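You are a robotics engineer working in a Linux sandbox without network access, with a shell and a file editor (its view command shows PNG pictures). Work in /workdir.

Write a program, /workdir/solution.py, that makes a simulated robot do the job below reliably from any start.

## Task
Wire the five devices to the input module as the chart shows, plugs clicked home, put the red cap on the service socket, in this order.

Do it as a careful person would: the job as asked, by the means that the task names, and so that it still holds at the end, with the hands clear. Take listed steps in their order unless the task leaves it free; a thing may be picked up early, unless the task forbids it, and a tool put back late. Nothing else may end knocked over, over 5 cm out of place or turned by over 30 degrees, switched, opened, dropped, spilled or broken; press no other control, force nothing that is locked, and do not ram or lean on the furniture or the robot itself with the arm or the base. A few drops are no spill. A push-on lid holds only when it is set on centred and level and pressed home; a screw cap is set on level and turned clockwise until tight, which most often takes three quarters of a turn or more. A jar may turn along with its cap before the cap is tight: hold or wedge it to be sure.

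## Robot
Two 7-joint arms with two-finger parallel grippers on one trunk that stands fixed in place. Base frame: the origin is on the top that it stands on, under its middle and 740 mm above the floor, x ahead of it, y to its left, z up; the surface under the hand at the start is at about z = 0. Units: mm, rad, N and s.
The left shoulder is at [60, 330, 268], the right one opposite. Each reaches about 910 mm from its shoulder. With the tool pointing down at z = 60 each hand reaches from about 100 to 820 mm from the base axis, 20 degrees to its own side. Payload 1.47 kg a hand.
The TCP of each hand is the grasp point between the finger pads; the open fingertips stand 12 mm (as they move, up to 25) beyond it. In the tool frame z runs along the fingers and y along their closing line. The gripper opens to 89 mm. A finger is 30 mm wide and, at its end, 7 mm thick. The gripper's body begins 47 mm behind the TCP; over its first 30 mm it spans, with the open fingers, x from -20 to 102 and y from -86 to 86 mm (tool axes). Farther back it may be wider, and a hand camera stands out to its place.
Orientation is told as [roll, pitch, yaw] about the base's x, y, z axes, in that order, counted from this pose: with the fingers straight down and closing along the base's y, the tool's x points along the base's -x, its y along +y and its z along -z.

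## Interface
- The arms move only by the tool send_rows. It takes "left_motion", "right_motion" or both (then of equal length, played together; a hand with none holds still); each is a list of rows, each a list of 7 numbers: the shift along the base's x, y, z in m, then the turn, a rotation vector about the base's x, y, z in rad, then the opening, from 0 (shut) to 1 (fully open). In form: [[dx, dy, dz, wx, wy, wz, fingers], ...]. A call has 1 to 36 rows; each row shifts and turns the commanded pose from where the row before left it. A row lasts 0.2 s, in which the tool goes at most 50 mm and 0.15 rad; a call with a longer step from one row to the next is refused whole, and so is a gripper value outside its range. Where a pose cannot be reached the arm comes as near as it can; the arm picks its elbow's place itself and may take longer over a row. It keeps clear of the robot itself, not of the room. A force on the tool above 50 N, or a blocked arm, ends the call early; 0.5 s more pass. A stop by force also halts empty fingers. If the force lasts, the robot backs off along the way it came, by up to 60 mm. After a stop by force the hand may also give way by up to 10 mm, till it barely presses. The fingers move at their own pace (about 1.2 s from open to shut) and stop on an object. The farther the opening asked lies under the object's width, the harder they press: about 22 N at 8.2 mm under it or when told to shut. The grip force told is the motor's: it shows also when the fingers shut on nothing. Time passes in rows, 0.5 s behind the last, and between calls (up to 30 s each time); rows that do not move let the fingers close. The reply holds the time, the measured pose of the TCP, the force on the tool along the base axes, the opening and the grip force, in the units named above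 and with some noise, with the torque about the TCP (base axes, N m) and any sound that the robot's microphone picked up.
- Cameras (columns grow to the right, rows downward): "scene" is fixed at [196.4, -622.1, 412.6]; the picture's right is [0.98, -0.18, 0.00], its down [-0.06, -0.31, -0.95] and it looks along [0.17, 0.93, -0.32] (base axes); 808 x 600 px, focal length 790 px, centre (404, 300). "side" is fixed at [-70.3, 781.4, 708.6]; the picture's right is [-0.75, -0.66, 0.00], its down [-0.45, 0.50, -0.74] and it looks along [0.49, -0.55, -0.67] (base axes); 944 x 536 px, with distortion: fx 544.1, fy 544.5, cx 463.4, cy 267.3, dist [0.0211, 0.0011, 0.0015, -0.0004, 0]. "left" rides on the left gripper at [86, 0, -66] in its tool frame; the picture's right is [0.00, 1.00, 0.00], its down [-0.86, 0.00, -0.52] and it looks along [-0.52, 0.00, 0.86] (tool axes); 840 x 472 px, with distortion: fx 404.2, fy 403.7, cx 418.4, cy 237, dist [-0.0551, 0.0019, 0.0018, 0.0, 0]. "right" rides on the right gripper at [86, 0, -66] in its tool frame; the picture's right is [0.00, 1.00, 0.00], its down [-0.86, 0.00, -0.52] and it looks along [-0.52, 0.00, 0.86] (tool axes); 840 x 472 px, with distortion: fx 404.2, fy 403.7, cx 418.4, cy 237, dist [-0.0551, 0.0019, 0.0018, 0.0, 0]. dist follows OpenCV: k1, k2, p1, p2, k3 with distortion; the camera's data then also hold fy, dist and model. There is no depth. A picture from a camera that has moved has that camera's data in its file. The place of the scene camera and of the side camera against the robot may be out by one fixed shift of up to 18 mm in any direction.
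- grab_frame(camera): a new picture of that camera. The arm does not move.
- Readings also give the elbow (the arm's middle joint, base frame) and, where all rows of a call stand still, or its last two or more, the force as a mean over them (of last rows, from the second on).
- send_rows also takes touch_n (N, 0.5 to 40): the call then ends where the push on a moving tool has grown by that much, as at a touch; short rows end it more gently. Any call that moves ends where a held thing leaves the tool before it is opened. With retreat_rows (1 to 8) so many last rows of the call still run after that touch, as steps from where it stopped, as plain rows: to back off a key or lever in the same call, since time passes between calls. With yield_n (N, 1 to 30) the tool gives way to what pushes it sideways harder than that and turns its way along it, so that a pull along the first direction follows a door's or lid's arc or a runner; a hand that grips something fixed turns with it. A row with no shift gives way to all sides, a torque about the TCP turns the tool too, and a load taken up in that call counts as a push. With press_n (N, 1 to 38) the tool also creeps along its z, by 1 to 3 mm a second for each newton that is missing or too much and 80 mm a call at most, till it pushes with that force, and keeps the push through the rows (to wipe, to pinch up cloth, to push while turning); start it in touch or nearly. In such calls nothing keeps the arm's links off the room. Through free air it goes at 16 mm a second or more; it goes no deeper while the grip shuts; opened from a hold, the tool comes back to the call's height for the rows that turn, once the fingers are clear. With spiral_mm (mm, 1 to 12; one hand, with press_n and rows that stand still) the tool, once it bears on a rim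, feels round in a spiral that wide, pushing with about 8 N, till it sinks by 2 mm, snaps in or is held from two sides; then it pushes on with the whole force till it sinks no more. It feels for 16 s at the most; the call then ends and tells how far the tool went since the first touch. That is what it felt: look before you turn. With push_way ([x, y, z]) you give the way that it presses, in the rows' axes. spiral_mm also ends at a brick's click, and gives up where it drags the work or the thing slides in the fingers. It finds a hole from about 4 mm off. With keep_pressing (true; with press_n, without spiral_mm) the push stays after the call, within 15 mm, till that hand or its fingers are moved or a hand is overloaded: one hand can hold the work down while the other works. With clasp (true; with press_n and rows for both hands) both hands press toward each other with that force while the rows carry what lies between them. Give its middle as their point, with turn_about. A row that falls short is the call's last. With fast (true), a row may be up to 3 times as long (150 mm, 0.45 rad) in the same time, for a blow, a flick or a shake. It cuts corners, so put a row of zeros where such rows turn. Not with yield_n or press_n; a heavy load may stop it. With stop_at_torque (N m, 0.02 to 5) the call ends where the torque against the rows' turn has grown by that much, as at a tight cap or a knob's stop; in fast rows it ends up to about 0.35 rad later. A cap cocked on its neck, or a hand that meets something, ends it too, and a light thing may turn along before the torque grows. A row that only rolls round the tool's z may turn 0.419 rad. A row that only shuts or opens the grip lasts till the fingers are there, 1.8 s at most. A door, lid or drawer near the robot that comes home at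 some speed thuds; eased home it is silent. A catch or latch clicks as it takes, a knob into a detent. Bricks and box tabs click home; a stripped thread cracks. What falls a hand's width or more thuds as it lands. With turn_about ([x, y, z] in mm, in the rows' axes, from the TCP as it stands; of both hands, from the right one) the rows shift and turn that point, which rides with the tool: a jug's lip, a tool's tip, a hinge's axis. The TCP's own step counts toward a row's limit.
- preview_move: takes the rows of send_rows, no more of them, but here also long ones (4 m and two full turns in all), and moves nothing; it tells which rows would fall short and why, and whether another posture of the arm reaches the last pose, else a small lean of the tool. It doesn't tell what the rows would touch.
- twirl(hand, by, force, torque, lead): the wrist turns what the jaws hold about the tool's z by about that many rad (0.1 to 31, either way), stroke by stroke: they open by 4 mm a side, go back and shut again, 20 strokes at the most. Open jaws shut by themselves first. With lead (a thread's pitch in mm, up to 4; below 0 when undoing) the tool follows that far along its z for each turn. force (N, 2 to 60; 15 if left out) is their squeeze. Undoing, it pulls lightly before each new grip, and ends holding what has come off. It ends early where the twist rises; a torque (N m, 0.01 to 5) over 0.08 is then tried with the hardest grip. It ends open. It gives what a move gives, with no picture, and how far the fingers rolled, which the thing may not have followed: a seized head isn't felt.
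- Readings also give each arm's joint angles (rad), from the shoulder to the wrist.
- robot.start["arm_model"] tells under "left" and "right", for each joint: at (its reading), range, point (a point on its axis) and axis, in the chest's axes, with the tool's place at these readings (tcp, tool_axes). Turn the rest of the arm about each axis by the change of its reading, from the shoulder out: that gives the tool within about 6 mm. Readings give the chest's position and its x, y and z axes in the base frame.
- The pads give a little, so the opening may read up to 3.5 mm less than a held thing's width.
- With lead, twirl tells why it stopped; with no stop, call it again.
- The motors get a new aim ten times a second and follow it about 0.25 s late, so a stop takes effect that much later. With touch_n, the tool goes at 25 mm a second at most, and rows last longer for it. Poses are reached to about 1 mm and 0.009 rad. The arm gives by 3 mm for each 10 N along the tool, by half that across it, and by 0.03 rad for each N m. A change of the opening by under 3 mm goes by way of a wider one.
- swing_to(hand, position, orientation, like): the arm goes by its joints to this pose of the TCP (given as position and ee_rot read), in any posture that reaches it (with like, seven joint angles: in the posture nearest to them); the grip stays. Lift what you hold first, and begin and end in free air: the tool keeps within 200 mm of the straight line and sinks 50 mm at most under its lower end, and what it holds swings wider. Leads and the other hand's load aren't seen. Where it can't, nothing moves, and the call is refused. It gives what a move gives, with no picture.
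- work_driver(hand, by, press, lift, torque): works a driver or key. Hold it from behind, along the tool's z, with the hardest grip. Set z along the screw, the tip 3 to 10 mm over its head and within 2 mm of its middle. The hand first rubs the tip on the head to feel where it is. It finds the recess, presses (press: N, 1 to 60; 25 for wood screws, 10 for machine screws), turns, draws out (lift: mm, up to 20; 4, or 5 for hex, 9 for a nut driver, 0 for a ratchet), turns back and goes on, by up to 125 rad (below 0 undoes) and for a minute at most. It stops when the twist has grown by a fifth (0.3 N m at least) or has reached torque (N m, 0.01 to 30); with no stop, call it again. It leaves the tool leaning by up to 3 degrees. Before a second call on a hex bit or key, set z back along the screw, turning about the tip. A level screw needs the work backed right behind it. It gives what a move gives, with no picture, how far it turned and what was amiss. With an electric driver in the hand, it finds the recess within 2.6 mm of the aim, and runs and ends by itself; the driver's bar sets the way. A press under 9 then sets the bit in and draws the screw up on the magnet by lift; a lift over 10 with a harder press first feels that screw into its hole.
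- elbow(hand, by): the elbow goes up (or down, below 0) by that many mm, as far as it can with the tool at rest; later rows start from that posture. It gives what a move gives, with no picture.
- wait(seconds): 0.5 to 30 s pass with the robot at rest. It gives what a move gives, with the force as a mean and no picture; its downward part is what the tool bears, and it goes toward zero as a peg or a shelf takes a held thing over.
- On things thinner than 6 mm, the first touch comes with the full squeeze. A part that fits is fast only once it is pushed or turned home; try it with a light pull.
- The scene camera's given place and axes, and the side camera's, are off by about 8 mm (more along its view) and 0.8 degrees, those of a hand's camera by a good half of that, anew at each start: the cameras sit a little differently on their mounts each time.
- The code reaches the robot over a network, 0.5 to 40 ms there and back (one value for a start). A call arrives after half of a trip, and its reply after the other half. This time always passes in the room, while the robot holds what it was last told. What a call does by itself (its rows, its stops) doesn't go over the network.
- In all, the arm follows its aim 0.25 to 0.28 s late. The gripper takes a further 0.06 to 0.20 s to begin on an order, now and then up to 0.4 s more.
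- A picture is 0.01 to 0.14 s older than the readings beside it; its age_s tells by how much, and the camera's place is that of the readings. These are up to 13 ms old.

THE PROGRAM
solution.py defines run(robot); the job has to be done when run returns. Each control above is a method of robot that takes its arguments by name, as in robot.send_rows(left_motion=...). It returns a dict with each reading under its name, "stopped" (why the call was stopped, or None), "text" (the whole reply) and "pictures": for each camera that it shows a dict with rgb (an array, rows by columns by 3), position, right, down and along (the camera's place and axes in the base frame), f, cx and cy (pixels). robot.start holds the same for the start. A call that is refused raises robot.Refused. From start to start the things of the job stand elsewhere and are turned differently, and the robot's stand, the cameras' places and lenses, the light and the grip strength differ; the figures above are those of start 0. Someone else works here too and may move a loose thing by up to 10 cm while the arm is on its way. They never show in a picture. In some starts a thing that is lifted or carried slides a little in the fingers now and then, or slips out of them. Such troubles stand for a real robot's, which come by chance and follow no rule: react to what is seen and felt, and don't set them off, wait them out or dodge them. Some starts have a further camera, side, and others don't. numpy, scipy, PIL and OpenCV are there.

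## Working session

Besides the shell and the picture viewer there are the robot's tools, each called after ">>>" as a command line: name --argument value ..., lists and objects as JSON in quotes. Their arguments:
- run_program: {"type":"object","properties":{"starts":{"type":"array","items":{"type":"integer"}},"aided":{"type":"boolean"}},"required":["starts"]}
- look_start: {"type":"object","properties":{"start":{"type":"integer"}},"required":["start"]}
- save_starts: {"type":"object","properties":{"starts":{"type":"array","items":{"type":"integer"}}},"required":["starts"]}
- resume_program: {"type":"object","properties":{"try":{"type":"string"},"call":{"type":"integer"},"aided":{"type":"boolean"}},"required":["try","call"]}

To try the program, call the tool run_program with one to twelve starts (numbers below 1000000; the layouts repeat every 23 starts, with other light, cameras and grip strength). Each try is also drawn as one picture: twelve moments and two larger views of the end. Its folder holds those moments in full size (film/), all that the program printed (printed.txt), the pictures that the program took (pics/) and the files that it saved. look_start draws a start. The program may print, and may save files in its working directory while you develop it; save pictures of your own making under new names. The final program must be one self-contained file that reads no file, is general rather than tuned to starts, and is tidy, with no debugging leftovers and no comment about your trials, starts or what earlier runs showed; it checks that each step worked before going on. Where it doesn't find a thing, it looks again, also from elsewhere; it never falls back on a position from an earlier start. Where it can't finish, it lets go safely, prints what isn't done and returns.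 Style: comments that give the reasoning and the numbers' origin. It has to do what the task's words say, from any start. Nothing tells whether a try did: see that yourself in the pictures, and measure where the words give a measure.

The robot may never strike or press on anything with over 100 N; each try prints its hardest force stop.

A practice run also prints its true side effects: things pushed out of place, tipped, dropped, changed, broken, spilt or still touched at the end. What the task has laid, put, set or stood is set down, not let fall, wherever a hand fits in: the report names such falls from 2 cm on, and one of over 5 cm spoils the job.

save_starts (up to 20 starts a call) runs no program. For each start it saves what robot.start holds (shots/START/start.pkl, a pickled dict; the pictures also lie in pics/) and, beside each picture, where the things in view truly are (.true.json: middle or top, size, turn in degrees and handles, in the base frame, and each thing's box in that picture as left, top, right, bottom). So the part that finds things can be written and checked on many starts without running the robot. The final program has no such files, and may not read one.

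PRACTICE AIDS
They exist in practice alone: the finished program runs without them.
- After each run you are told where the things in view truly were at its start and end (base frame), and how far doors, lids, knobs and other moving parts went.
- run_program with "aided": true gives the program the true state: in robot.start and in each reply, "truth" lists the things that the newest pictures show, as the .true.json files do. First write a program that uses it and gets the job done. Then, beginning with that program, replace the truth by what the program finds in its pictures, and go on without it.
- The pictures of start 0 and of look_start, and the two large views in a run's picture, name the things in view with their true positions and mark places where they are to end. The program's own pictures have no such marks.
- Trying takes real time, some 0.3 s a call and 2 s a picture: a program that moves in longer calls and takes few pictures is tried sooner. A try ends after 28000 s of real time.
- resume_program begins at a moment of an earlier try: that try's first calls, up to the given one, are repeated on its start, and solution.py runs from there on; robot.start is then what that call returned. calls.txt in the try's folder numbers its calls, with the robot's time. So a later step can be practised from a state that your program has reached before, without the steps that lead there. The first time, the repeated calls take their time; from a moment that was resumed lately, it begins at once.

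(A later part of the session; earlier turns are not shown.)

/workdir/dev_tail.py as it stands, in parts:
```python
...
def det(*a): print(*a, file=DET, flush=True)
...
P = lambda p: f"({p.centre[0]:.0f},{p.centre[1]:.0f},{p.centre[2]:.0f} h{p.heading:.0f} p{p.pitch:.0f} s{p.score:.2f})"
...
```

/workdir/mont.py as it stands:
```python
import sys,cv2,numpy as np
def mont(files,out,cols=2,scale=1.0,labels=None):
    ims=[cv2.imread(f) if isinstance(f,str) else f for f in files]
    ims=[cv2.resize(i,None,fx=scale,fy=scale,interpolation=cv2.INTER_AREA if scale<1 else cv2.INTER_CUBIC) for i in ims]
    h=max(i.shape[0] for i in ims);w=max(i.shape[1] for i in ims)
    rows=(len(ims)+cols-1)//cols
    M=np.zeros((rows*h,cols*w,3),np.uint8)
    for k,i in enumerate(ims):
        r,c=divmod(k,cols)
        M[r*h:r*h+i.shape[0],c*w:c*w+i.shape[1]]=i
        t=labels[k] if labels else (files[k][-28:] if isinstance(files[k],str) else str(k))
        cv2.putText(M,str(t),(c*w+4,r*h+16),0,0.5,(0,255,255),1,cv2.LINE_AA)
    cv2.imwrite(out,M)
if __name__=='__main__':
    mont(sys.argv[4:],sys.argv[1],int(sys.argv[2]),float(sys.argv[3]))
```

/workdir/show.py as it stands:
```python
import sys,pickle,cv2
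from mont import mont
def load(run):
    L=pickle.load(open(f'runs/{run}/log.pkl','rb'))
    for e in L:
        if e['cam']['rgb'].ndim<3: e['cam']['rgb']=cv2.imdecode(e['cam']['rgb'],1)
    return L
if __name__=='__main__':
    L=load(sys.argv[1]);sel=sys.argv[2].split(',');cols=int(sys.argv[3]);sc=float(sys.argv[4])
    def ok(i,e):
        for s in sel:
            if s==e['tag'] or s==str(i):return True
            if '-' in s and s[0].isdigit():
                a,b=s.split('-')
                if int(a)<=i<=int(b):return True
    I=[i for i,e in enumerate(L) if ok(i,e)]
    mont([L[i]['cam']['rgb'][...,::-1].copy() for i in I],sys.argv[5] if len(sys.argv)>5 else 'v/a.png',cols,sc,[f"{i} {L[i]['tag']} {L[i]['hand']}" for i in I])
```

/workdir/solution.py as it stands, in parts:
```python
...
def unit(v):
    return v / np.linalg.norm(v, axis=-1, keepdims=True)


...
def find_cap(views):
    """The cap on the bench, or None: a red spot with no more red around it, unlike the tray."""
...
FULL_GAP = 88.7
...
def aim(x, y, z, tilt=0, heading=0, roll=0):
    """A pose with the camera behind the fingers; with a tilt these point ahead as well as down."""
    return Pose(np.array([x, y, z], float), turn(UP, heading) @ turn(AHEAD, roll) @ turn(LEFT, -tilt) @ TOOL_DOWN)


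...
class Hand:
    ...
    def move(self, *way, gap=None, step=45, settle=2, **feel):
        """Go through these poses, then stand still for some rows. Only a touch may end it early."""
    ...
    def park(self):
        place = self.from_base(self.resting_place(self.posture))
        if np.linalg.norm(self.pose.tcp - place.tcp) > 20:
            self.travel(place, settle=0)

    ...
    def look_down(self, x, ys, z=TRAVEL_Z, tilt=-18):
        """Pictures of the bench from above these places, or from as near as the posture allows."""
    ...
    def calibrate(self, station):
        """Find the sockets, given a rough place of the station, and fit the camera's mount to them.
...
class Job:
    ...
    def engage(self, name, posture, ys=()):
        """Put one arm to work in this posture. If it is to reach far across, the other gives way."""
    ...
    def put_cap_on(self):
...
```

```bash
cd /workdir && sed -n '125,$p' runs/008_start1/detail.txt | grep -v -e '^   loose' -e '^   pic' -e '^>> look_over' -e '^>> bring' | sed -e 's/the force on the tool changed by as much as was asked.*/TOUCH/' | cut -c1-200 | head -220
```

```text
   r 146.3 [-106.4   -4.6  175. ] e [-2.8  0.8  0. ] f [ 0.3 -0.   0.9] o 24.1  
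   seating CAMERA -2.5
   choice ('X4', '(-99,-49,9 h46 p-3 s0.96)', 2)
>> carry_out 146s #31 ri black X4 (-99,-49,9 h46 p-3 s0.96) 
>> pick 
   r 153.5 [-101.2  -53.5   79.7] e [ 1.8 -0.2  1. ] f [-1.  -0.3  0.4] o 24.6  
   r 156.7 [-105.2  -54.2   26.6] e [-2.2 -1.  -0.1] f [-0.4  0.6  1.2] o 24.8 {'touch_n': 4} ["stopped in row 7 (right hand): TOUCH
   r 158.0 [-105.3  -54.2   26.6] e  f [0.2 0.6 0.5] o 15.1  
>> plug_in 
   r 161.2 [-58.6 -51.8  62.8] e [ 0.  -1.8 -0.6] f [ 0.7 -0.7 -0.7] o 15.1  
   held (-51,-52,45 h-0 p1 s0.81) nose moved [-0.6  0.  -0.1]
   r 163.4 [-38.1 -48.7  64.8] e [0.7 1.4 0.9] f [ 0.1  0.3 -0.4] o 15.1  
   r 165.3 [-24.3 -50.1  64.5] e [-7.5  0.   0.6] f [-11.7  -6.4   6. ] o 14.7 {'touch_n': 20} ['heard: snap']
   r 166.2 [-24.3 -50.6  64.6] e [ 4.9  2.2 -2.4] f [-0.6  5.3 -5.3] o 14.7  
   r 167.8 [-24.3 -50.5  64.5] e  f [ 0.1 -0.  -0.1] o 24.8  
   r 169.2 [-36.5 -53.4 130.5] e [ 0.7 -2.5  1.1] f [ 0.7 -0.2 -0.1] o 24.8  
   choice ('VOYANT', '(-93,39,11 h-17 p-3 s0.91)', 2)
   r 172.8 [-101.5 -478.5  332.5] e [-1.4  1.5  2.2] f [ 0.6 -0.8  0.7] o 24.8  
   l 174.9 [-90.8  72.2 173. ] e [ 1.9 -1.6 -2. ] f [-0.5  0.3 -0.4] o 24.1  
   l 176.3 [-94.7   5.6 176.9] e [-2.   1.9  1.9] f [-0.  -0.1 -0.1] o 24.1  
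   seating X4 -2.0
   seating X5 -1.0
   choice ('VOYANT', '(-93,39,9 h-17 p-4 s0.96)', 2)
>> carry_out 176s #35 li orange VOYANT (-93,39,9 h-17 p-4 s0.96) 
>> pick    cost 3.1 gap 20.0 (-4,0,18 h180 p8 s0.00)
   l 181.1 [-101.1   39.7   78.3] e [-3.7 -1.2 -0.1] f [ 0.1 -0.   0. ] o 20.1  
   l 184.0 [-94.2  41.4  29.4] e [3.2 0.5 3. ] f [0.  0.3 2.6] o 20.1 {'touch_n': 4} 
   l 185.2 [-94.1  41.4  29.4] e  f [ 0.2 -0.6  0.4] o 15.3  
>> plug_in 
   l 189.5 [ -51.4 -190.7   62.8] e [ 1.8 -0.7 -3.2] f [ 0.7 -0.7  0.4] o 15.3  
   held (-48,-190,42 h1 p1 s0.83) nose moved [0.6 0.8 0.3]
>> recover 
   l 191.2 [ -86.8 -189.4   63.6] e [-1.8  1.3  0.8] f [-0.1 -0.3 -1.2] o 15.3  
>> put_down 
   l 191.9 [ -86.1 -190.5   46.8] e [-1.1  0.2 -0.5] f [ 0.5 -0.7 -0.2] o 15.3  
   l 193.6 [ -84.1 -191.    30.2] e [ 0.9 -0.3  2.9] f [0.  0.3 0.1] o 15.3 {'touch_n': 4} ["stopped in row 4 (left hand): TOUCH
   l 194.7 [ -84.1 -191.    30.2] e  f [ 0.5 -0.3  0.5] o 25.5  
   l 196.0 [ -98.6 -190.8   93.7] e [ 0.6  0.3 -1.1] f [ 0.5 -0.9  0.3] o 25.5  
   choice ('X3', '(-54,67,8 h4 p-0 s0.77)', 2)
   l 199.3 [-73.9  32.8 173.1] e [ 1.1  1.  -1.9] f [0.1 0.3 0.7] o 24.2  
   l 200.7 [-75.1 101.9 176.8] e [-0.1  0.1  1.8] f [0.1 0.2 0. ] o 24.2  
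   seating X4 -0.5
   seating X5 -1.0
   choice ('X3', '(-55,65,9 h16 p-0 s0.74)', 2)
>> carry_out 201s #39 li purple X3 (-55,65,9 h16 p-0 s0.74) 
>> pick    cost 2.6 gap 25.0 (-4,0,19 h-180 p8 s0.00)
   l 206.8 [-62.   61.9  77. ] e [-0.8 -1.8 -2.3] f [0.3 0.1 0.4] o 24.2  
   l 209.5 [-61.9  63.4  30.6] e [-0.6 -0.3  3.3] f [0.3 1.1 0.5] o 24.2 {'touch_n': 4} 
   l 210.8 [-61.8  63.8  30.1] e  f [-0.3 -0.1  0.9] o 15.5  
>> plug_in 
   l 213.8 [-56.9   0.1  67. ] e [ 0.7  0.1 -0.1] f [-0.3  0.8  0.5] o 15.5  
   held (-49,-0,46 h0 p1 s0.93) nose moved [ 0.5 -0.2  0.2]
   l 216.0 [-39.4   0.1  67.2] e [-0.4 -0.1 -0.1] f [ 0.3 -0.1 -0.3] o 15.5  
   l 218.0 [-24.2  -0.   67.6] e [-7.2 -0.3  0.3] f [-14.7   5.    6.3] o 15.5 {'touch_n': 20} ['heard: snap']
   l 218.9 [-24.3   0.5  67.8] e [ 6.  -1.6 -2.4] f [ 2.  -6.3 -7.3] o 15.5  
   l 220.4 [-24.3   0.5  67.7] e  f [-0.2 -0.7  0. ] o 25.6  
   l 221.8 [-36.4   3.  136.3] e [1.9 2.4 3.8] f [0.4 0.4 0.5] o 25.6  
   choice ('X2', '(-79,90,10 h50 p-4 s0.98)', 2)
   l 225.0 [-81.9  55.1 173.4] e [-2.7 -0.  -1.6] f [0.1 0.8 0.3] o 24.4  
   l 226.4 [-76.5 125.5 176.8] e [2.7 0.5 1.8] f [-0.2 -0.4 -0.2] o 24.4  
   seating X3 -0.5
   seating X4 -1.5
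   seating X5 0.5
   choice ('X2', '(-119,68,10 h50 p-3 s0.99)', 2)
   l 230.2 [-119.6  104.6  173.3] e [-0.4  1.8 -1.7] f [0.7 0.2 0.9] o 24.4  
   l 231.6 [-118.2   30.7  174.9] e [ 1.  -2.1 -0.1] f [ 0.3 -0.2 -0.5] o 24.4  
   seating X4 -2.5
   seating X5 -1.0
>> scan_half 
   l 234.4 [-131.9    9.8  234.9] e [-1.9 -0.2 -0.1] f [-0.5  0.1  0. ] o 24.4  
   l 236.0 [-130.7  129.   236.4] e [-0.7 -1.   1.4] f [-0.3 -0.5  0.9] o 24.4  
   l 237.6 [-129.7  252.5  236. ] e [0.3 2.5 1. ] f [ 0.4 -0.5 -0.1] o 24.4  
   l 239.0 [-99.1 279.9 330.8] e [ 0.3 -0.6  0. ] f [ 0.1 -0.  -0.7] o 24.4  
>> scan_half 
   r 240.7 [-130.8 -348.4  231.7] e [-0.8  1.6 -3.3] f [ 0.4  0.1 -0.1] o 23.6  
   r 242.3 [-128.  -230.4  238.2] e [ 2.  -0.4  3.2] f [ 0.9 -1.2  0.1] o 23.6  
   r 243.9 [-129.3 -108.   233.8] e [ 0.7  2.  -1.2] f [0.2 0.1 0. ] o 23.6  
   seating CAMERA 0.5
   seating PORTE 0.0
   seating X3 -0.5
   seating X4 -0.5
   seating X5 0.5
   choice ('X2', '(-119,68,9 h51 p-0 s0.83)', 2)
   r 257.2 [ -98.2 -483.5  330.5] e [ 1.9 -3.5  0.2] f [0.  0.3 0.4] o 23.6  
   l 259.3 [-119.   105.   173.1] e [ 0.2  2.1 -1.9] f [ 0.6 -0.  -0.1] o 24.4  
   l 260.7 [-117.6   29.4  173.3] e [ 1.7 -3.5 -1.7] f [-0.5  0.5 -0.7] o 24.4  
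   seating X4 -3.0
   seating X5 0.0
   choice ('X1', '(-64,201,10 h20 p-0 s0.94)', 2)
   l 264.8 [-76.6 163.6 173.6] e [-1.6 -2.  -1.4] f [-0.2  0.1 -0.5] o 24.4  
   l 266.2 [-75.4 234.9 176.7] e [-0.4 -0.6  1.7] f [-0.1 -0.1 -0.6] o 24.4  
   seating X3 -1.0
   seating X4 -1.5
   seating X5 -1.5
   choice ('X1', '(-63,201,9 h20 p-0 s0.81)', 2)
>> carry_out 266s #55 li yellow X1 (-63,201,9 h20 p-0 s0.81) 
>> pick    cost 1.0 gap 25.0 (-9,0,20 h180 p8 s0.00)
   l 271.1 [-74.9 200.1  79.5] e [-1.   3.   0.2] f [1.1 0.3 0.3] o 24.4  
   l 274.0 [-72.6 198.1  27.9] e [1.5 0.9 0.6] f [-0.8  0.6 -0.3] o 24.4 {'touch_n': 4} 
   l 275.4 [-72.4 198.1  27.9] e  f [ 0.3 -0.3  0.1] o 15.6  
>> plug_in 
   l 278.5 [-60.4 100.7  62.6] e [-0.2  0.7 -2.6] f [ 0.   0.2 -0.2] o 15.6  
   held (-50,100,43 h0 p1 s0.94) nose moved [1.1 0.2 0.4]
   l 280.8 [-42.6  98.   66.7] e [-0.6 -2.2  1.4] f [-0.3 -0.2 -0.5] o 15.6  
   l 282.4 [-37.5  98.5  66.2] e [-17.5  -1.7   0.9] f [-0.8  0.7 -0.1] o 15.6 {'touch_n': 20} ["stopped in row 6 (left hand): TOUCH
   l 284.1 [-60.8  99.5  65.8] e [ 0.2 -0.7  0.5] f [ 0.1 -0.2  0.1] o 15.6  
   held (-50,99,47 h-0 p1 s0.95) nose moved [ 0.1 -0.3  0.2]
   l 286.4 [-42.1 101.4  65.7] e [-0.1  1.   0.4] f [0.1 0.3 0. ] o 15.6  
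   l 288.4 [-26.5 100.   65.5] e [-6.5 -0.4  0.2] f [-1.  -0.1  0. ] o 15.6 {'touch_n': 20} ['heard: snap', "stopped in row 7 (left hand): TOUCH
   l 289.3 [-26.5 100.   65.5] e [0.4 0.  0. ] f [-0.3 -0.3 -0.7] o 15.6  
   l 290.4 [-26.5 100.2  66.6] e  f [-0.3  0.6 -0.3] o 25.4  
   l 291.8 [-42.5 100.2 130.4] e [-2.1  0.3 -1. ] f [ 0.6  0.1 -0.8] o 25.4  
   choice ('X2', '(-119,68,8 h50 p-3 s0.94)', 2)
   l 294.1 [-118.2  104.2  172.7] e [ 0.7  1.5 -2.3] f [ 0.3  0.1 -0.8] o 24.4  
   l 295.5 [-121.    31.   174.8] e [-2.  -1.7 -0.2] f [-0.3 -0.6 -0.4] o 24.4  
   seating X1 0.5
   seating X4 -1.5
   seating X5 0.5
   choice ('X2', '(-119,68,9 h50 p-2 s0.98)', 2)
>> carry_out 296s #60 li orange X2 (-119,68,9 h50 p-2 s0.98) 
>> pick 
   l 301.1 [-121.4   63.1   81.9] e [ 1.5 -0.3  2.9] f [ 0.4 -0.6  0.4] o 24.4  
   l 304.4 [-121.2   63.5   27.7] e [2.1 0.1 0.7] f [-0.1 -0.2  0.9] o 24.4 {'touch_n': 4} ["stopped in row 7 (left hand): TOUCH
   l 305.5 [-121.2   63.4   27.8] e  f [-0.8 -1.  -0.7] o 15.2  
>> plug_in 
   l 309.0 [-56.6  49.7  65. ] e [-1.2 -0.3  0.6] f [ 0.4 -0.   0. ] o 15.2  
   held (-52,49,47 h0 p1 s0.93) nose moved [ 0.1 -0.3  0.3]
   l 311.3 [-35.6  50.7  65.7] e [0.7 0.3 1.2] f [ 0.3 -0.3 -1.4] o 15.2  
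   l 313.5 [-21.9  50.1  65.2] e [-7.6 -0.3  0.7] f [-1.1  0.6  1.5] o 15.2 {'touch_n': 20} ['heard: snap', "stopped in row 7 (left hand): TOUCH
   l 314.5 [-21.9  50.1  65.2] e [ 0.5 -0.3 -0.6] f [ 0.2  0.6 -3. ] o 15.2  
   l 315.9 [-22.   50.1  66. ] e  f [ 0.5  0.1 -0.5] o 24.9  
   l 317.2 [-36.7  50.  130.4] e [-1.2  0.1 -0.4] f [ 0.9 -0.5 -0.4] o 24.9  
   choice ('RIDEAU', '(-92,282,10 h37 p-1 s0.96)', 2)
   l 319.9 [-93.2 246.4 177.3] e [-1.4 -0.9  2.3] f [0.  0.7 1.1] o 23.9  
   l 321.3 [-93.  317.6 172.4] e [-1.2  0.3 -2.6] f [ 0.8 -0.  -0.4] o 23.9  
   seating X1 -2.0
   seating X2 -1.5
   seating X3 0.5
   choice ('RIDEAU', '(-91,283,8 h36 p-1 s0.97)', 2)
>> carry_out 321s #64 li yellow RIDEAU (-91,283,8 h36 p-1 s0.97) 
>> pick 
   l 327.0 [-96.4 273.9  80.5] e [ 3.6 -2.3  1.3] f [-0.1 -0.5 -0.5] o 24.9  
   l 330.2 [-100.1  279.3   27.7] e [0.  3.1 0.5] f [ 0.3 -0.6 -0.5] o 24.9 {'touch_n': 4} ["stopped in row 7 (left hand): TOUCH
   l 331.6 [-100.2  279.2   27.8] e  f [ 0.1 -0.2 -0.1] o 15.0  
>> plug_in 
   l 335.1 [-59.7 299.1  61. ] e [ 0.4 -0.2 -1. ] f [-0.5  0.4  0. ] o 15.0  
   held (-50,289,45 h0 p-1 s0.92) nose moved [-0.  -0.5 -0.5]
   l 337.4 [-40.9 300.2  63.3] e [0.4 0.4 1.4] f [-0.4 -0.6 -1.2] o 15.0  
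   l 339.4 [-26.3 300.   62.3] e [-7.   0.2  0.4] f [-1.4  0.4  1.2] o 15.0 {'touch_n': 20} ['heard: snap', "stopped in row 7 (left hand): TOUCH
   l 340.3 [-26.4 300.   62.2] e [ 0.5 -0.2 -0.6] f [3.3 0.8 0. ] o 15.0  
   l 341.7 [-27.5 299.5  62.2] e  f [-0.1  1.  -1.2] o 25.1  
   l 343.1 [-42.1 319.  122.4] e [0.2 2.1 0.2] f [-0.2 -0.7 -0.2] o 25.1  
   choice ('CAPTEUR', '(-78,152,8 h21 p-2 s0.96)', 2)
   l 345.9 [-79.3 185.5 174.8] e [-1.1 -1.7 -0.2] f [-0.5  0.5  0.4] o 24.1  
   l 347.2 [-76.3 119.3 176.3] e [2.  2.2 1.3] f [ 0.1  0.7 -0.4] o 24.1  
   seating RIDEAU -1.0
   seating X1 -1.0
   seating X2 -1.0
   seating X3 -1.0
   seating X4 -1.5
   seating X5 0.0
   choice ('CAPTEUR', '(-79,153,8 h22 p-2 s0.98)', 2)
>> carry_out 347s #68 li purple CAPTEUR (-79,153,8 h22 p-2 s0.98) 
>> pick 
   l 351.9 [-86.  147.3  76.3] e [-1.9 -3.1 -2.6] f [-0.4 -0.5  0.7] o 25.2  
   l 354.7 [-82.8 152.1  27.9] e [1.4 1.8 1. ] f [ 0.8  0.4 -0.8] o 25.2 {'touch_n': 4} 
   l 356.1 [-82.8 152.2  27.8] e  f [-0.1  0.8 -0.5] o 15.2  
>> plug_in 
   l 358.2 [-88.3 181.6  74.3] e [-34.  -18.4   9.9] f [-0.6 -1.   0.7] o 0.4  ['stopped in row 8 (left hand): the held thing left the tool; the commanded pose is now the measured one']
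>> recover 
   l 359.9 [-86.9 179.4 175.9] e [ 1.5 -2.2  0.9] f [ 0.3 -0.9 -1.1] o 0.4  
   choice ('CAPTEUR', '(-18,200,46 h0 p0 s0.00)', 2)
   l 362.5 [-75.4 167.3 173.8] e [-0.4  2.3 -1.2] f [ 0.6 -0.5  0.6] o 23.7  
   l 363.9 [-75.3 236.3 173.9] e [-0.3  1.3 -1.1] f [1.1 0.7 0.6] o 23.7  
   seating RIDEAU -2.0
   seating X1 -1.0
   seating X2 -1.0
   seating X3 -1.0
   seating X4 -2.0
   choice ('CAPTEUR', '(-69,153,8 h29 p-2 s0.99)', 2)
   l 367.5 [-73.1 187.2 175. ] e [ 1.9 -0.8  0. ] f [ 0.4 -0.5  1.2] o 23.7  
   l 368.9 [-74.3 115.9 176.5] e [ 0.7 -2.1  1.5] f [0.4 0.1 0.5] o 23.7  
   seating RIDEAU -1.0
   seating X1 -2.0
   seating X2 -0.5
   seating X3 -1.0
   seating X4 -1.5
   seating X5 -1.0
   choice ('CAPTEUR', '(-69,153,8 h30 p-2 s0.93)', 2)
>> carry_out 369s #73 li purple CAPTEUR (-69,153,8 h30 p-2 s0.93) 
>> pick    cost 1.3 gap 25.0 (-4,-0,19 h-180 p8 s0.00)
   l 373.7 [-74.8 148.4  77.4] e [-0.4 -1.7 -1.6] f [-0.4 -0.5 -0.2] o 24.4  
   l 376.6 [-78.  151.3  28.4] e [-3.5  1.1  1.4] f [-0.8 -0.4  0.2] o 24.4 {'touch_n': 4} 
   l 377.9 [-78.1 151.6  27.9] e  f [ 0.3 -0.3  0.4] o 15.1  
>> plug_in 
   l 380.6 [-60.6 202.4  65.3] e [-1.6  2.4  0.1] f [-0.9  0.7 -0.2] o 15.1  
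   held (-52,202,46 h0 p-1 s0.94) nose moved [ 0.7 -0.3  0. ]
   l 382.9 [-38.5 199.3  65.3] e [ 2.2 -1.1  0.3] f [-0.8 -1.   0.1] o 15.1  
   l 384.7 [-25.6 199.9  65.2] e [-6.9 -0.6  0.2] f [-0.3  0.5  0.2] o 15.1 {'touch_n': 20} ['heard: snap', "stopped in row 6 (left hand): TOUCH
   l 385.6 [-25.6 199.9  65.2] e [ 0.1 -0.2 -0.1] f [ 0.5  0.4 -0.2] o 15.1  
   l 386.5 [-25.6 200.   65.2] e  f [-0.6  0.1  0.2] o 25.2  
   l 387.9 [-40.7 200.2 130.3] e [-1.3  0.4  0.3] f [-0.3  0.6  0.1] o 25.2  
   choice ('VOYANT', '(-83,-192,12 h-26 p-6 s0.97)', 2)
   l 391.0 [ -83.2 -158.2  177.7] e [ 0.3 -1.1  2.7] f [0.9 0.4 0. ] o 23.3  
   l 392.1 [ -84.  -215.6  175. ] e [-0.5 11.5  0. ] f [ 0.7  0.8 -0.2] o 23.3  ['left hand out of reach, approached as far as the arm can: row 2 (row 2: joint 1 at its end (1 is at the shoulder); sho
>> recover 
   choice ('VOYANT', '(-83,-192,12 h-26 p-6 s0.97)', 2)
   l 393.2 [ -83.9 -215.4  175. ] e [-0.4 11.7  0. ] f [ 0.4  0.2 -0.2] o 23.3  ['left hand out of reach, approached as far as the arm can: row 1 (row 1: joint 1 at its end (1 is at the shoulder); sho
>> recover 
   choice ('VOYANT', '(-83,-192,12 h-26 p-6 s0.97)', 2)
   l 394.3 [ -83.9 -215.4  175. ] e [-0.4 11.7  0. ] f [ 0.1  0.2 -0.3] o 23.3  ['left hand out of reach, approached as far as the arm can: row 1 (row 1: joint 1 at its end (1 is at the shoulder); sho
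>> recover 
   choice ('VOYANT', '(-83,-192,12 h-26 p-6 s0.97)', 2)
   l 395.5 [ -83.9 -215.4  175. ] e [-0.4 11.7  0. ] f [0.2 0.1 0.1] o 23.3  ['left hand out of reach, approached as far as the arm can: row 1 (row 1: joint 1 at its end (1 is at the shoulder); short 
>> recover 
   choice ('VOYANT', '(-83,-192,12 h-26 p-6 s0.97)', 2)
   l 396.6 [ -83.9 -215.4  175. ] e [-0.4 11.7  0. ] f [-0.3 -0.4  0.1] o 23.3  ['left hand out of reach, approached as far as the arm can: row 1 (row 1: joint 1 at its end (1 is at the shoulder); sho
>> recover 
   choice ('VOYANT', '(-83,-192,12 h-26 p-6 s0.97)', 2)
   l 397.7 [ -83.9 -215.4  175. ] e [-0.4 11.7  0. ] f [ 0.6 -0.  -0.5] o 23.3  ['left hand out of reach, approached as far as the arm can: row 1 (row 1: joint 1 at its end (1 is at the shoulder); sho
```

```bash
cd /workdir && python3 show.py 008_start1 33-38,69-73 3 0.62
```

```text
(no output)
```

View /workdir/v/a.png

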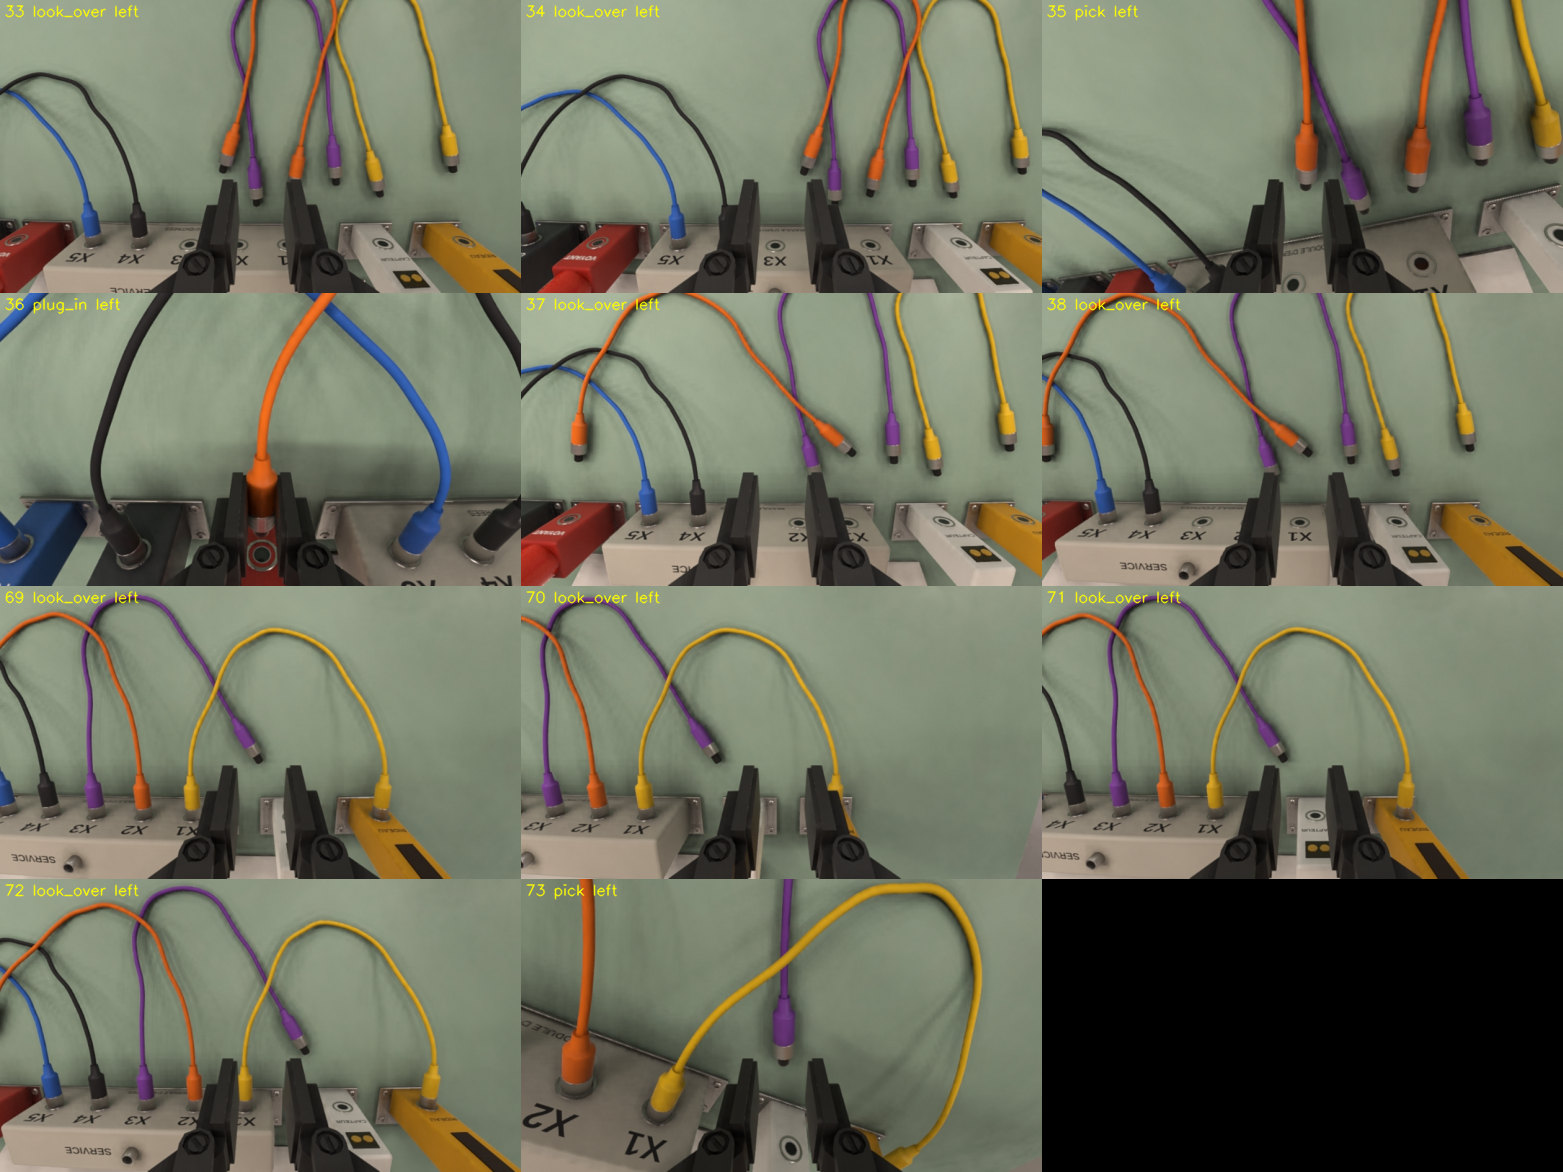

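```bash
cd /workdir && awk '/carry_out 296s/{p=1} p' runs/008_start0/detail.txt | grep -v -e '^   loose' -e '^   seating' -e '^>> look_over' -e '^>> bring' -e 'pic.*look_over' -e 'scan_half' -e 'o 2[34]\.[0-9]  $' | sed -e 's/the force on the tool changed by as much as was asked.*/TOUCH/' | cut -c1-200 | head -150
```

```text
>> carry_out 296s #50 li orange X2 (-61,45,16 h49 p-24 s0.91) 
>> pick    cost 3.3 gap 20.0 (-9,-0,19 h-180 p15 s0.00)
   l 300.9 [-64.3  41.1  87.3] e [ 0.9 -0.   0. ] f [ 0.1 -0.2 -0.6] o 19.8  
   pic 50 pick
   l 303.8 [-64.6  41.1  36.1] e [0.7 0.2 0.8] f [-0.1  0.3  0. ] o 19.8 {'touch_n': 4} 
   l 304.9 [-64.6  41.1  36. ] e  f [ 0.3 -0.3 -0.1] o 15.8  
>> plug_in 
   l 308.7 [-62.4  51.5  62.8] e [0.8 1.5 0.6] f [-1.4 -0.1 -1. ] o 15.8  
   pic 51 plug_in
   held (-43,52,43 h2 p8 s0.90) nose moved [6.6 0.8 0.7]
   l 310.9 [-47.6  49.2  68.2] e [ 0.4 -1.  -0.2] f [-0.  -0.2 -0.3] o 15.8  
   l 312.9 [-31.9  50.1  67.3] e [-5.9 -0.1 -1.1] f [-14.    0.9   7.9] o 15.3 {'touch_n': 20} 
   l 313.8 [-32.   50.4  67.5] e [ 5.7 -0.1 -3.1] f [  5.9  -0.5 -10.3] o 15.3  
   l 315.3 [-32.   50.3  67.4] e  f [ 0.1  0.4 -0.2] o 25.3  
   l 316.7 [-45.7  52.1 135.9] e [0.1 1.7 3.7] f [-0.  -0.2 -0.3] o 25.3  
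   choice ('RIDEAU', '(-119,288,9 h46 p-2 s0.98)', 2)
   l 318.6 [-99.2 128.7 329. ] e [ 0.8 -1.2 -1.4] f [1.  1.7 0.3] o 25.3  
   choice ('RIDEAU', '(-119,289,9 h45 p-2 s0.91)', 2)
   choice ('RIDEAU', '(-119,288,9 h44 p-2 s0.97)', 2)
>> carry_out 374s #62 lo yellow RIDEAU (-119,288,9 h44 p-2 s0.97) 
>> pick 
   pic 62 pick
   l 382.4 [-123.6  286.6   27.1] e [-0.6  2.3  0.2] f [0.6 0.2 0.7] o 23.7 {'touch_n': 4} ["stopped in row 7 (left hand): TOUCH
   l 383.5 [-123.6  285.6   27.2] e  f [ 0.3 -0.4  0.4] o 14.9  
>> plug_in 
   l 386.9 [-55.7 297.4  61.5] e [ 0.3 -1.7 -0.2] f [0.6 0.7 0.1] o 14.9  
   pic 63 plug_in
   held (-51,288,45 h-0 p1 s0.90) nose moved [-0.5 -0.5  0.1]
>> recover 
   l 389.1 [-85.9 299.   61.1] e [-0.9  1.5 -0.4] f [0.5 0.2 0.1] o 14.9  
>> put_down 
   l 390.0 [-84.2 297.1  46.9] e [ 0.8 -0.4 -0.4] f [-0.5  0.3 -0.3] o 14.9  
   l 391.7 [-85.4 297.6  28.7] e [-0.4  0.1  1.4] f [-0.  -0.1 -0.5] o 14.9 {'touch_n': 4} ["stopped in row 4 (left hand): TOUCH
   l 392.8 [-85.4 297.6  28.7] e  f [ 0.4 -0.6 -0.8] o 25.2  
   l 394.2 [-100.4  297.1   92.8] e [-0.2 -0.1 -0.6] f [ 0.3  0.2 -0.1] o 25.2  
   choice ('X2', '(-22,49,49 h-0 p0 s0.82)', 2)
   l 396.9 [-150.2  269.9  330. ] e [-0.3  0.  -0.4] f [-0.3 -0.7 -0.2] o 25.2  
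   choice ('X2', '(-22,49,49 h-0 p-0 s0.82)', 2)
   choice ('X2', '(-23,49,49 h0 p-0 s0.70)', 2)
>> carry_out 473s #86 li orange X2 (-23,49,49 h0 p-0 s0.70) 
>> pick 
   pic 86 pick
   l 490.4 [-28.6  49.2  64.1] e [ 0.2 -0.1 -1.1] f [-0.1  0.4  0.1] o 24.8 {'touch_n': 4} 
   l 491.7 [-28.6  49.3  64. ] e  f [-0.1  0.6 -0.7] o 15.8  
>> plug_in 
   l 494.0 [-55.   49.7  61.3] e [ 1.8 -0.3 -1.1] f [ 0.1 -0.5  0.6] o 15.1  
   pic 87 plug_in
   held (-46,50,44 h-0 p2 s0.95) nose moved [ 2.5  0.7 -0.1]
   l 496.1 [-40.1  49.9  64.5] e [-0.4  0.6  0.8] f [ 0.1 -0.2 -0.4] o 15.1  
   l 498.0 [-23.2  49.9  63.9] e [-5.5  0.6  0.2] f [-13.1   2.8   5.4] o 15.1 {'touch_n': 20} ['heard: snap']
   l 498.9 [-23.3  50.2  64. ] e [ 5.4 -0.9 -2.2] f [  4.6  -0.9 -13.7] o 15.1  
   choice ('RIDEAU', '(-78,298,9 h39 p-2 s0.86)', 2)
   choice ('RIDEAU', '(-78,298,10 h38 p-3 s0.97)', 2)
>> carry_out 513s #90 lo yellow RIDEAU (-78,298,10 h38 p-3 s0.97) 
>> pick 
   pic 90 pick
   l 520.5 [-82.1 294.3  27.1] e [ 0.3 -0.1  0.5] f [-0.7  0.3  0.1] o 24.7 {'touch_n': 4} 
   l 522.0 [-82.1 294.2  27.1] e  f [ 0.3 -0.   0.4] o 15.2  
>> plug_in 
   l 526.1 [-55.2 300.6  61.9] e [ 0.8 -0.3  2. ] f [-0.2  0.8 -0.7] o 15.5  
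   pic 91 plug_in
   held (-50,290,48 h-1 p-0 s0.89) nose moved [-0.5 -0.5 -0.2]
>> recover 
   l 528.6 [-85.5 301.1  61.2] e [-0.5  0.4 -0.7] f [-0.  -0.1 -0.5] o 15.0  
>> put_down 
   l 529.4 [-84.8 300.3  46.4] e [ 0.2 -0.4 -0.9] f [ 0.1  0.4 -0.8] o 15.0  
   l 530.7 [-84.6 300.3  28. ] e [ 0.4 -0.4  0.7] f [-0.1 -0.5 -0.2] o 15.0 {'touch_n': 4} 
   l 531.6 [-84.7 300.5  28. ] e  f [-0.3  0.2  0. ] o 25.0  
   l 533.0 [-100.7  300.    92.6] e [-1.  -0.2 -0. ] f [0.2 0.2 0.7] o 25.0  
   choice ('RIDEAU', '(-18,290,46 h0 p0 s0.00)', 2)
   choice ('RIDEAU', '(-78,306,9 h40 p-0 s0.97)', 2)
   choice ('RIDEAU', '(-78,306,8 h40 p-1 s0.97)', 2)
>> carry_out 540s #96 lo yellow RIDEAU (-78,306,8 h40 p-1 s0.97) 
>> pick 
   pic 96 pick
   l 548.0 [-79.8 301.4  27.2] e [ 2.7 -0.2  0.2] f [ 0.4 -0.5  0.4] o 24.8 {'touch_n': 4} ["stopped in row 7 (left hand): TOUCH
   l 549.1 [-79.8 301.4  27.3] e  f [0.1 1.1 0.6] o 15.2  
>> plug_in 
   l 552.3 [-54.8 289.2  64.7] e [-0.1 -0.8 -0.3] f [1.1 0.7 0.7] o 15.2  
   pic 97 plug_in
   held (-51,289,38 h1 p10 s0.78) nose moved [-1.   0.1 -3. ]
>> recover 
   l 554.0 [-86.2 289.4  64. ] e [-1.2  0.1 -0.7] f [ 0.5 -0.1 -0.4] o 15.2  
>> put_down 
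   l 554.7 [-84.1 288.7  47.7] e [ 0.9 -0.6  0.4] f [ 0.1 -0.2 -0.1] o 15.2  
   l 556.0 [-85.6 288.4  37.1] e [-0.6 -0.9  9.8] f [ 0.4 -0.6  0. ] o 15.2 {'touch_n': 4} ["stopped in row 4 (left hand): TOUCH
   choice ('RIDEAU', '(-18,290,46 h0 p0 s0.00)', 2)
   choice ('RIDEAU', '(-79,291,10 h35 p-2 s0.97)', 2)
   choice ('RIDEAU', '(-79,291,9 h35 p-1 s0.97)', 2)
>> carry_out 567s #102 lo yellow RIDEAU (-79,291,9 h35 p-1 s0.97) 
>> pick 
   pic 102 pick
   l 574.1 [-84.5 287.9  27.4] e [0.  0.6 0.2] f [-0.4  0.1  0.6] o 25.1 {'touch_n': 4} ["stopped in row 7 (left hand): TOUCH
   l 575.2 [-84.5 287.9  27.5] e  f [ 0.5 -0.6  0.9] o 15.7  
>> plug_in 
   l 578.8 [-57.6 298.4  60.9] e [-1.1 -0.8 -1.1] f [-0.2  0.1 -0.2] o 15.1  
   pic 103 plug_in
   held (-52,289,45 h-1 p-0 s0.89) nose moved [-0.1 -0.3 -0.2]
   l 581.0 [-37.2 299.3  63.3] e [0.3 0.  1.2] f [-0.3 -0.3  0.2] o 15.1  
   l 583.2 [-22.5 299.4  61.9] e [-7.   0.1 -0.2] f [-1.4 -0.7  0.6] o 15.7 {'touch_n': 20} ['heard: snap', "stopped in row 7 (left hand): TOUCH
   l 584.1 [-22.6 299.2  61.9] e [ 0.5  0.1 -0.2] f [ 3.   1.5 -1.4] o 15.7  
   l 585.3 [-23.8 298.5  62.1] e  f [-0.6 -0.6 -0.3] o 25.0  
   l 586.6 [-37.9 316.8 121.5] e [ 0.4  0.8 -0.5] f [ 0.   0.2 -1.6] o 25.0  
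>> check_wiring 
   pic 104 check_wiring
   pic 105 check_wiring
   pic 106 check_wiring
   pic 107 check_wiring
   pic 108 check_wiring
   pic 109 check_wiring
>> put_cap_on 
>> pick_cap 
>> recover 
>> put_cap_on 
>> pick_cap 
>> recover 
>> put_cap_on 
>> pick_cap 
>> recover 
>> put_cap_on 
>> pick_cap 
   r 670.7 [-130.  -141.7  273.8] e [  0.  -21.2  -1.2] f [0.2 0.3 0.6] o 23.9  ['right hand out of reach, approached as far as the arm can: row 2 (row 2: joint 1 at its end (1 is at the shoulder); sh
>> recover 
>> put_cap_on 
>> pick_cap 
   r 671.5 [-130.3 -141.9  273.7] e [ -0.3 -21.4  -1.3] f [-0.5  0.2 -0.2] o 23.9  ['right hand out of reach, approached as far as the arm can: row 1 (row 1: joint 1 at its end (1 is at the shoulder);
>> recover 
```

View /workdir/runs/008_start0/film.png

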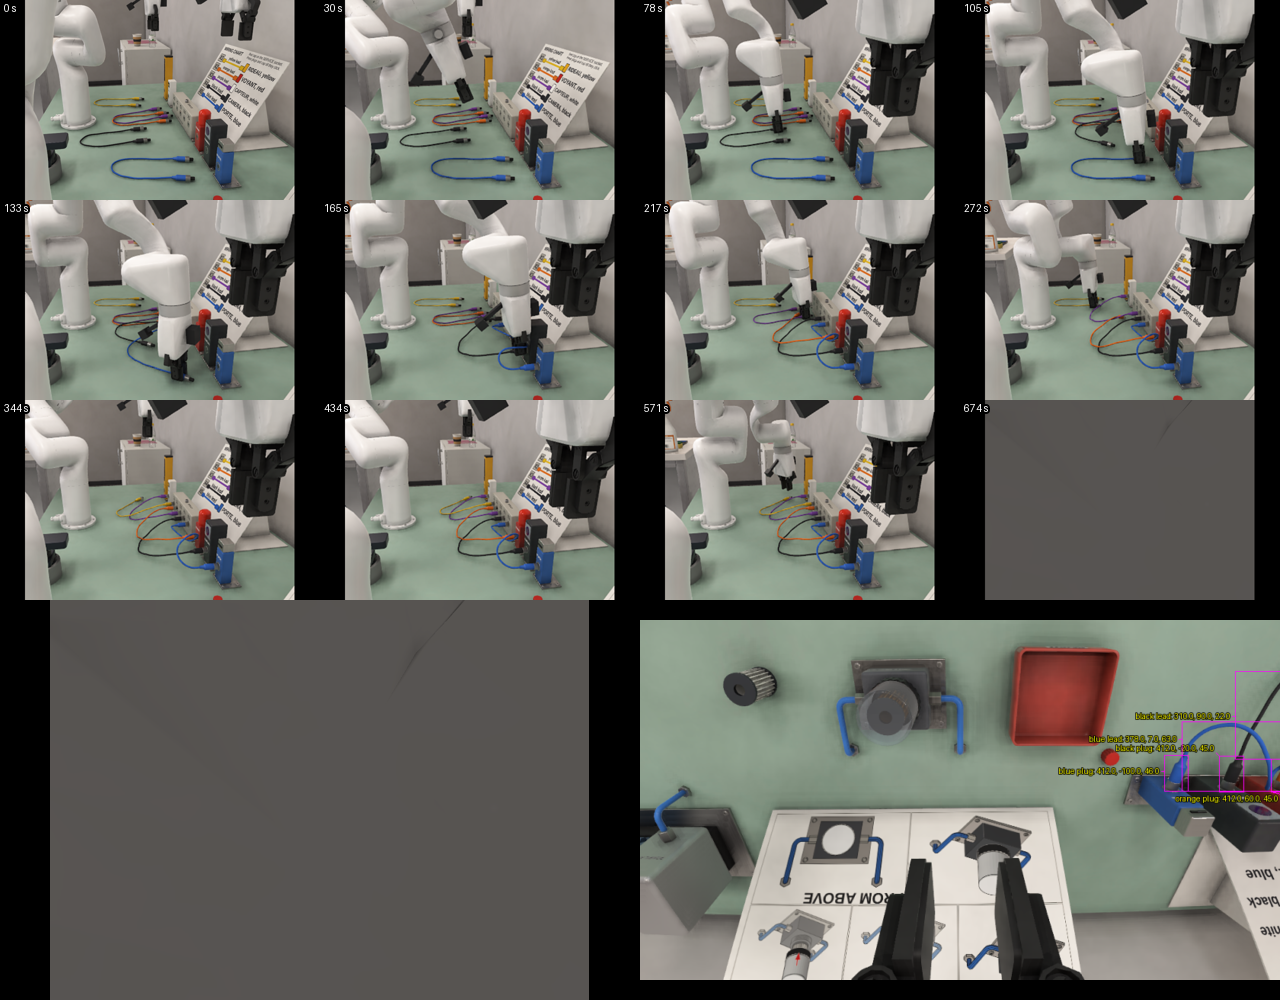

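```bash
cd /workdir && python3 show.py 008_start0 50,51,104-113 3 0.62
```

```text
(no output)
```

View /workdir/v/a.png

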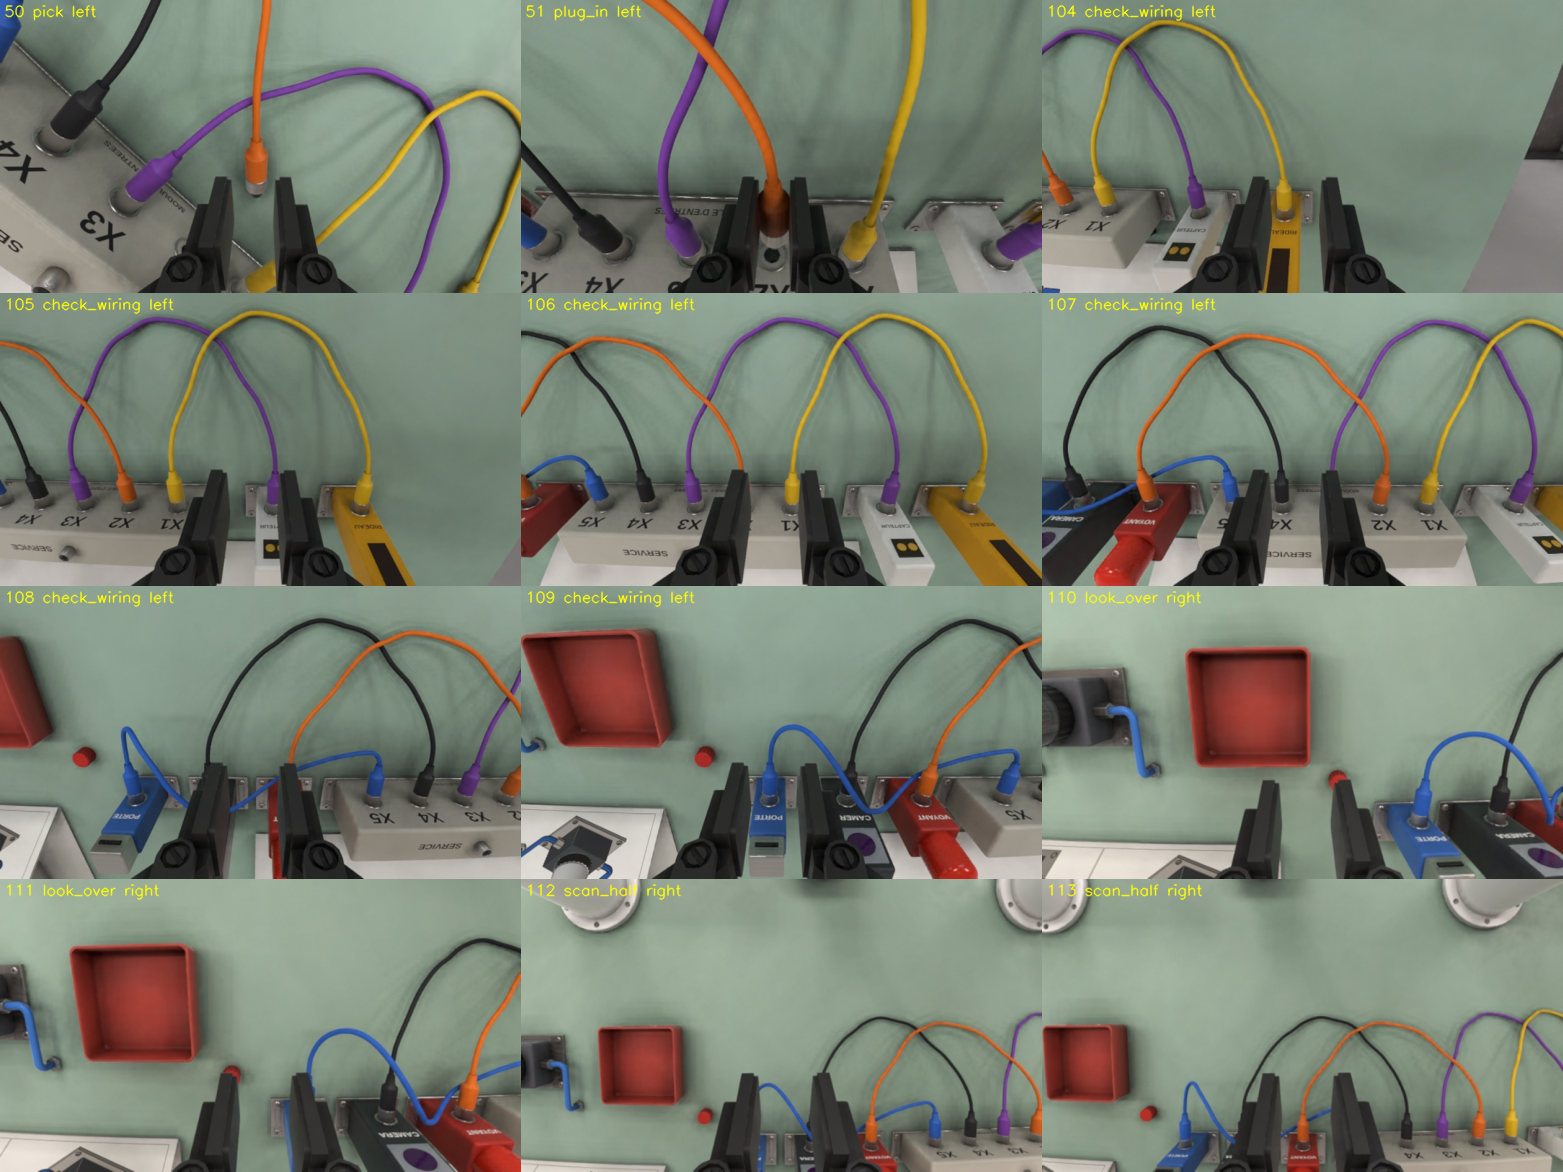

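```bash
cd /workdir && cat > exp1.py <<'EOF'

def _run(robot):
    job = Job(robot)
    for h in job.hands.values(): h.park()
    job.engage('right', 'inward'); hand = job.hand
    hand.calibrate((430, 0, 0, 0))
    rng = np.random.default_rng(1)
    hand.move(aim(-100, -100, 120, 8), gap=20)
    p0 = hand.pose; C = p0.tcp.copy()
    def go(d, n, settle=2, **k):
        nonlocal C
        d = np.array(d, float); C = C + d
        rows = [[*(hand.to_base @ d / n / 1000).tolist(), 0, 0, 0, 20 / FULL_GAP]] * n + [[0] * 6 + [20 / FULL_GAP]] * settle
        hand.reply = robot.send_rows(right_motion=rows, **k)
        p = hand.pose
        det('d', d, 'n', n, k or '', 'err', p.tcp - C, 'rot', np.degrees(Rotation.from_matrix(p.axes @ p0.axes.T).as_rotvec()))
    for size in (40, 10, 3, 1):
        for i in range(4):
            d = unit(rng.normal(size=3)) * size
            go(d, 3); go(-d, 3)
        go((0, 0, 0), 1)
    for i in range(6): go((0, 10, 0), 2)
    for i in range(6): go((0, -10, 0), 3, touch_n=20)
    for i in range(5): go((0, 0, -1), 1)
    views = hand.look_down(-130, (-400, -300), 235, -20)
    job.cap = find_cap(views); print('cap', P(job.cap))
    global LOOKING_GAP
    LOOKING_GAP = FULL_GAP
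    job.put_cap_on()
EOF
cat src/*.py dev_tail.py exp1.py > solution.py; python3 -m py_compile solution.py
```

```text
(no output)
```

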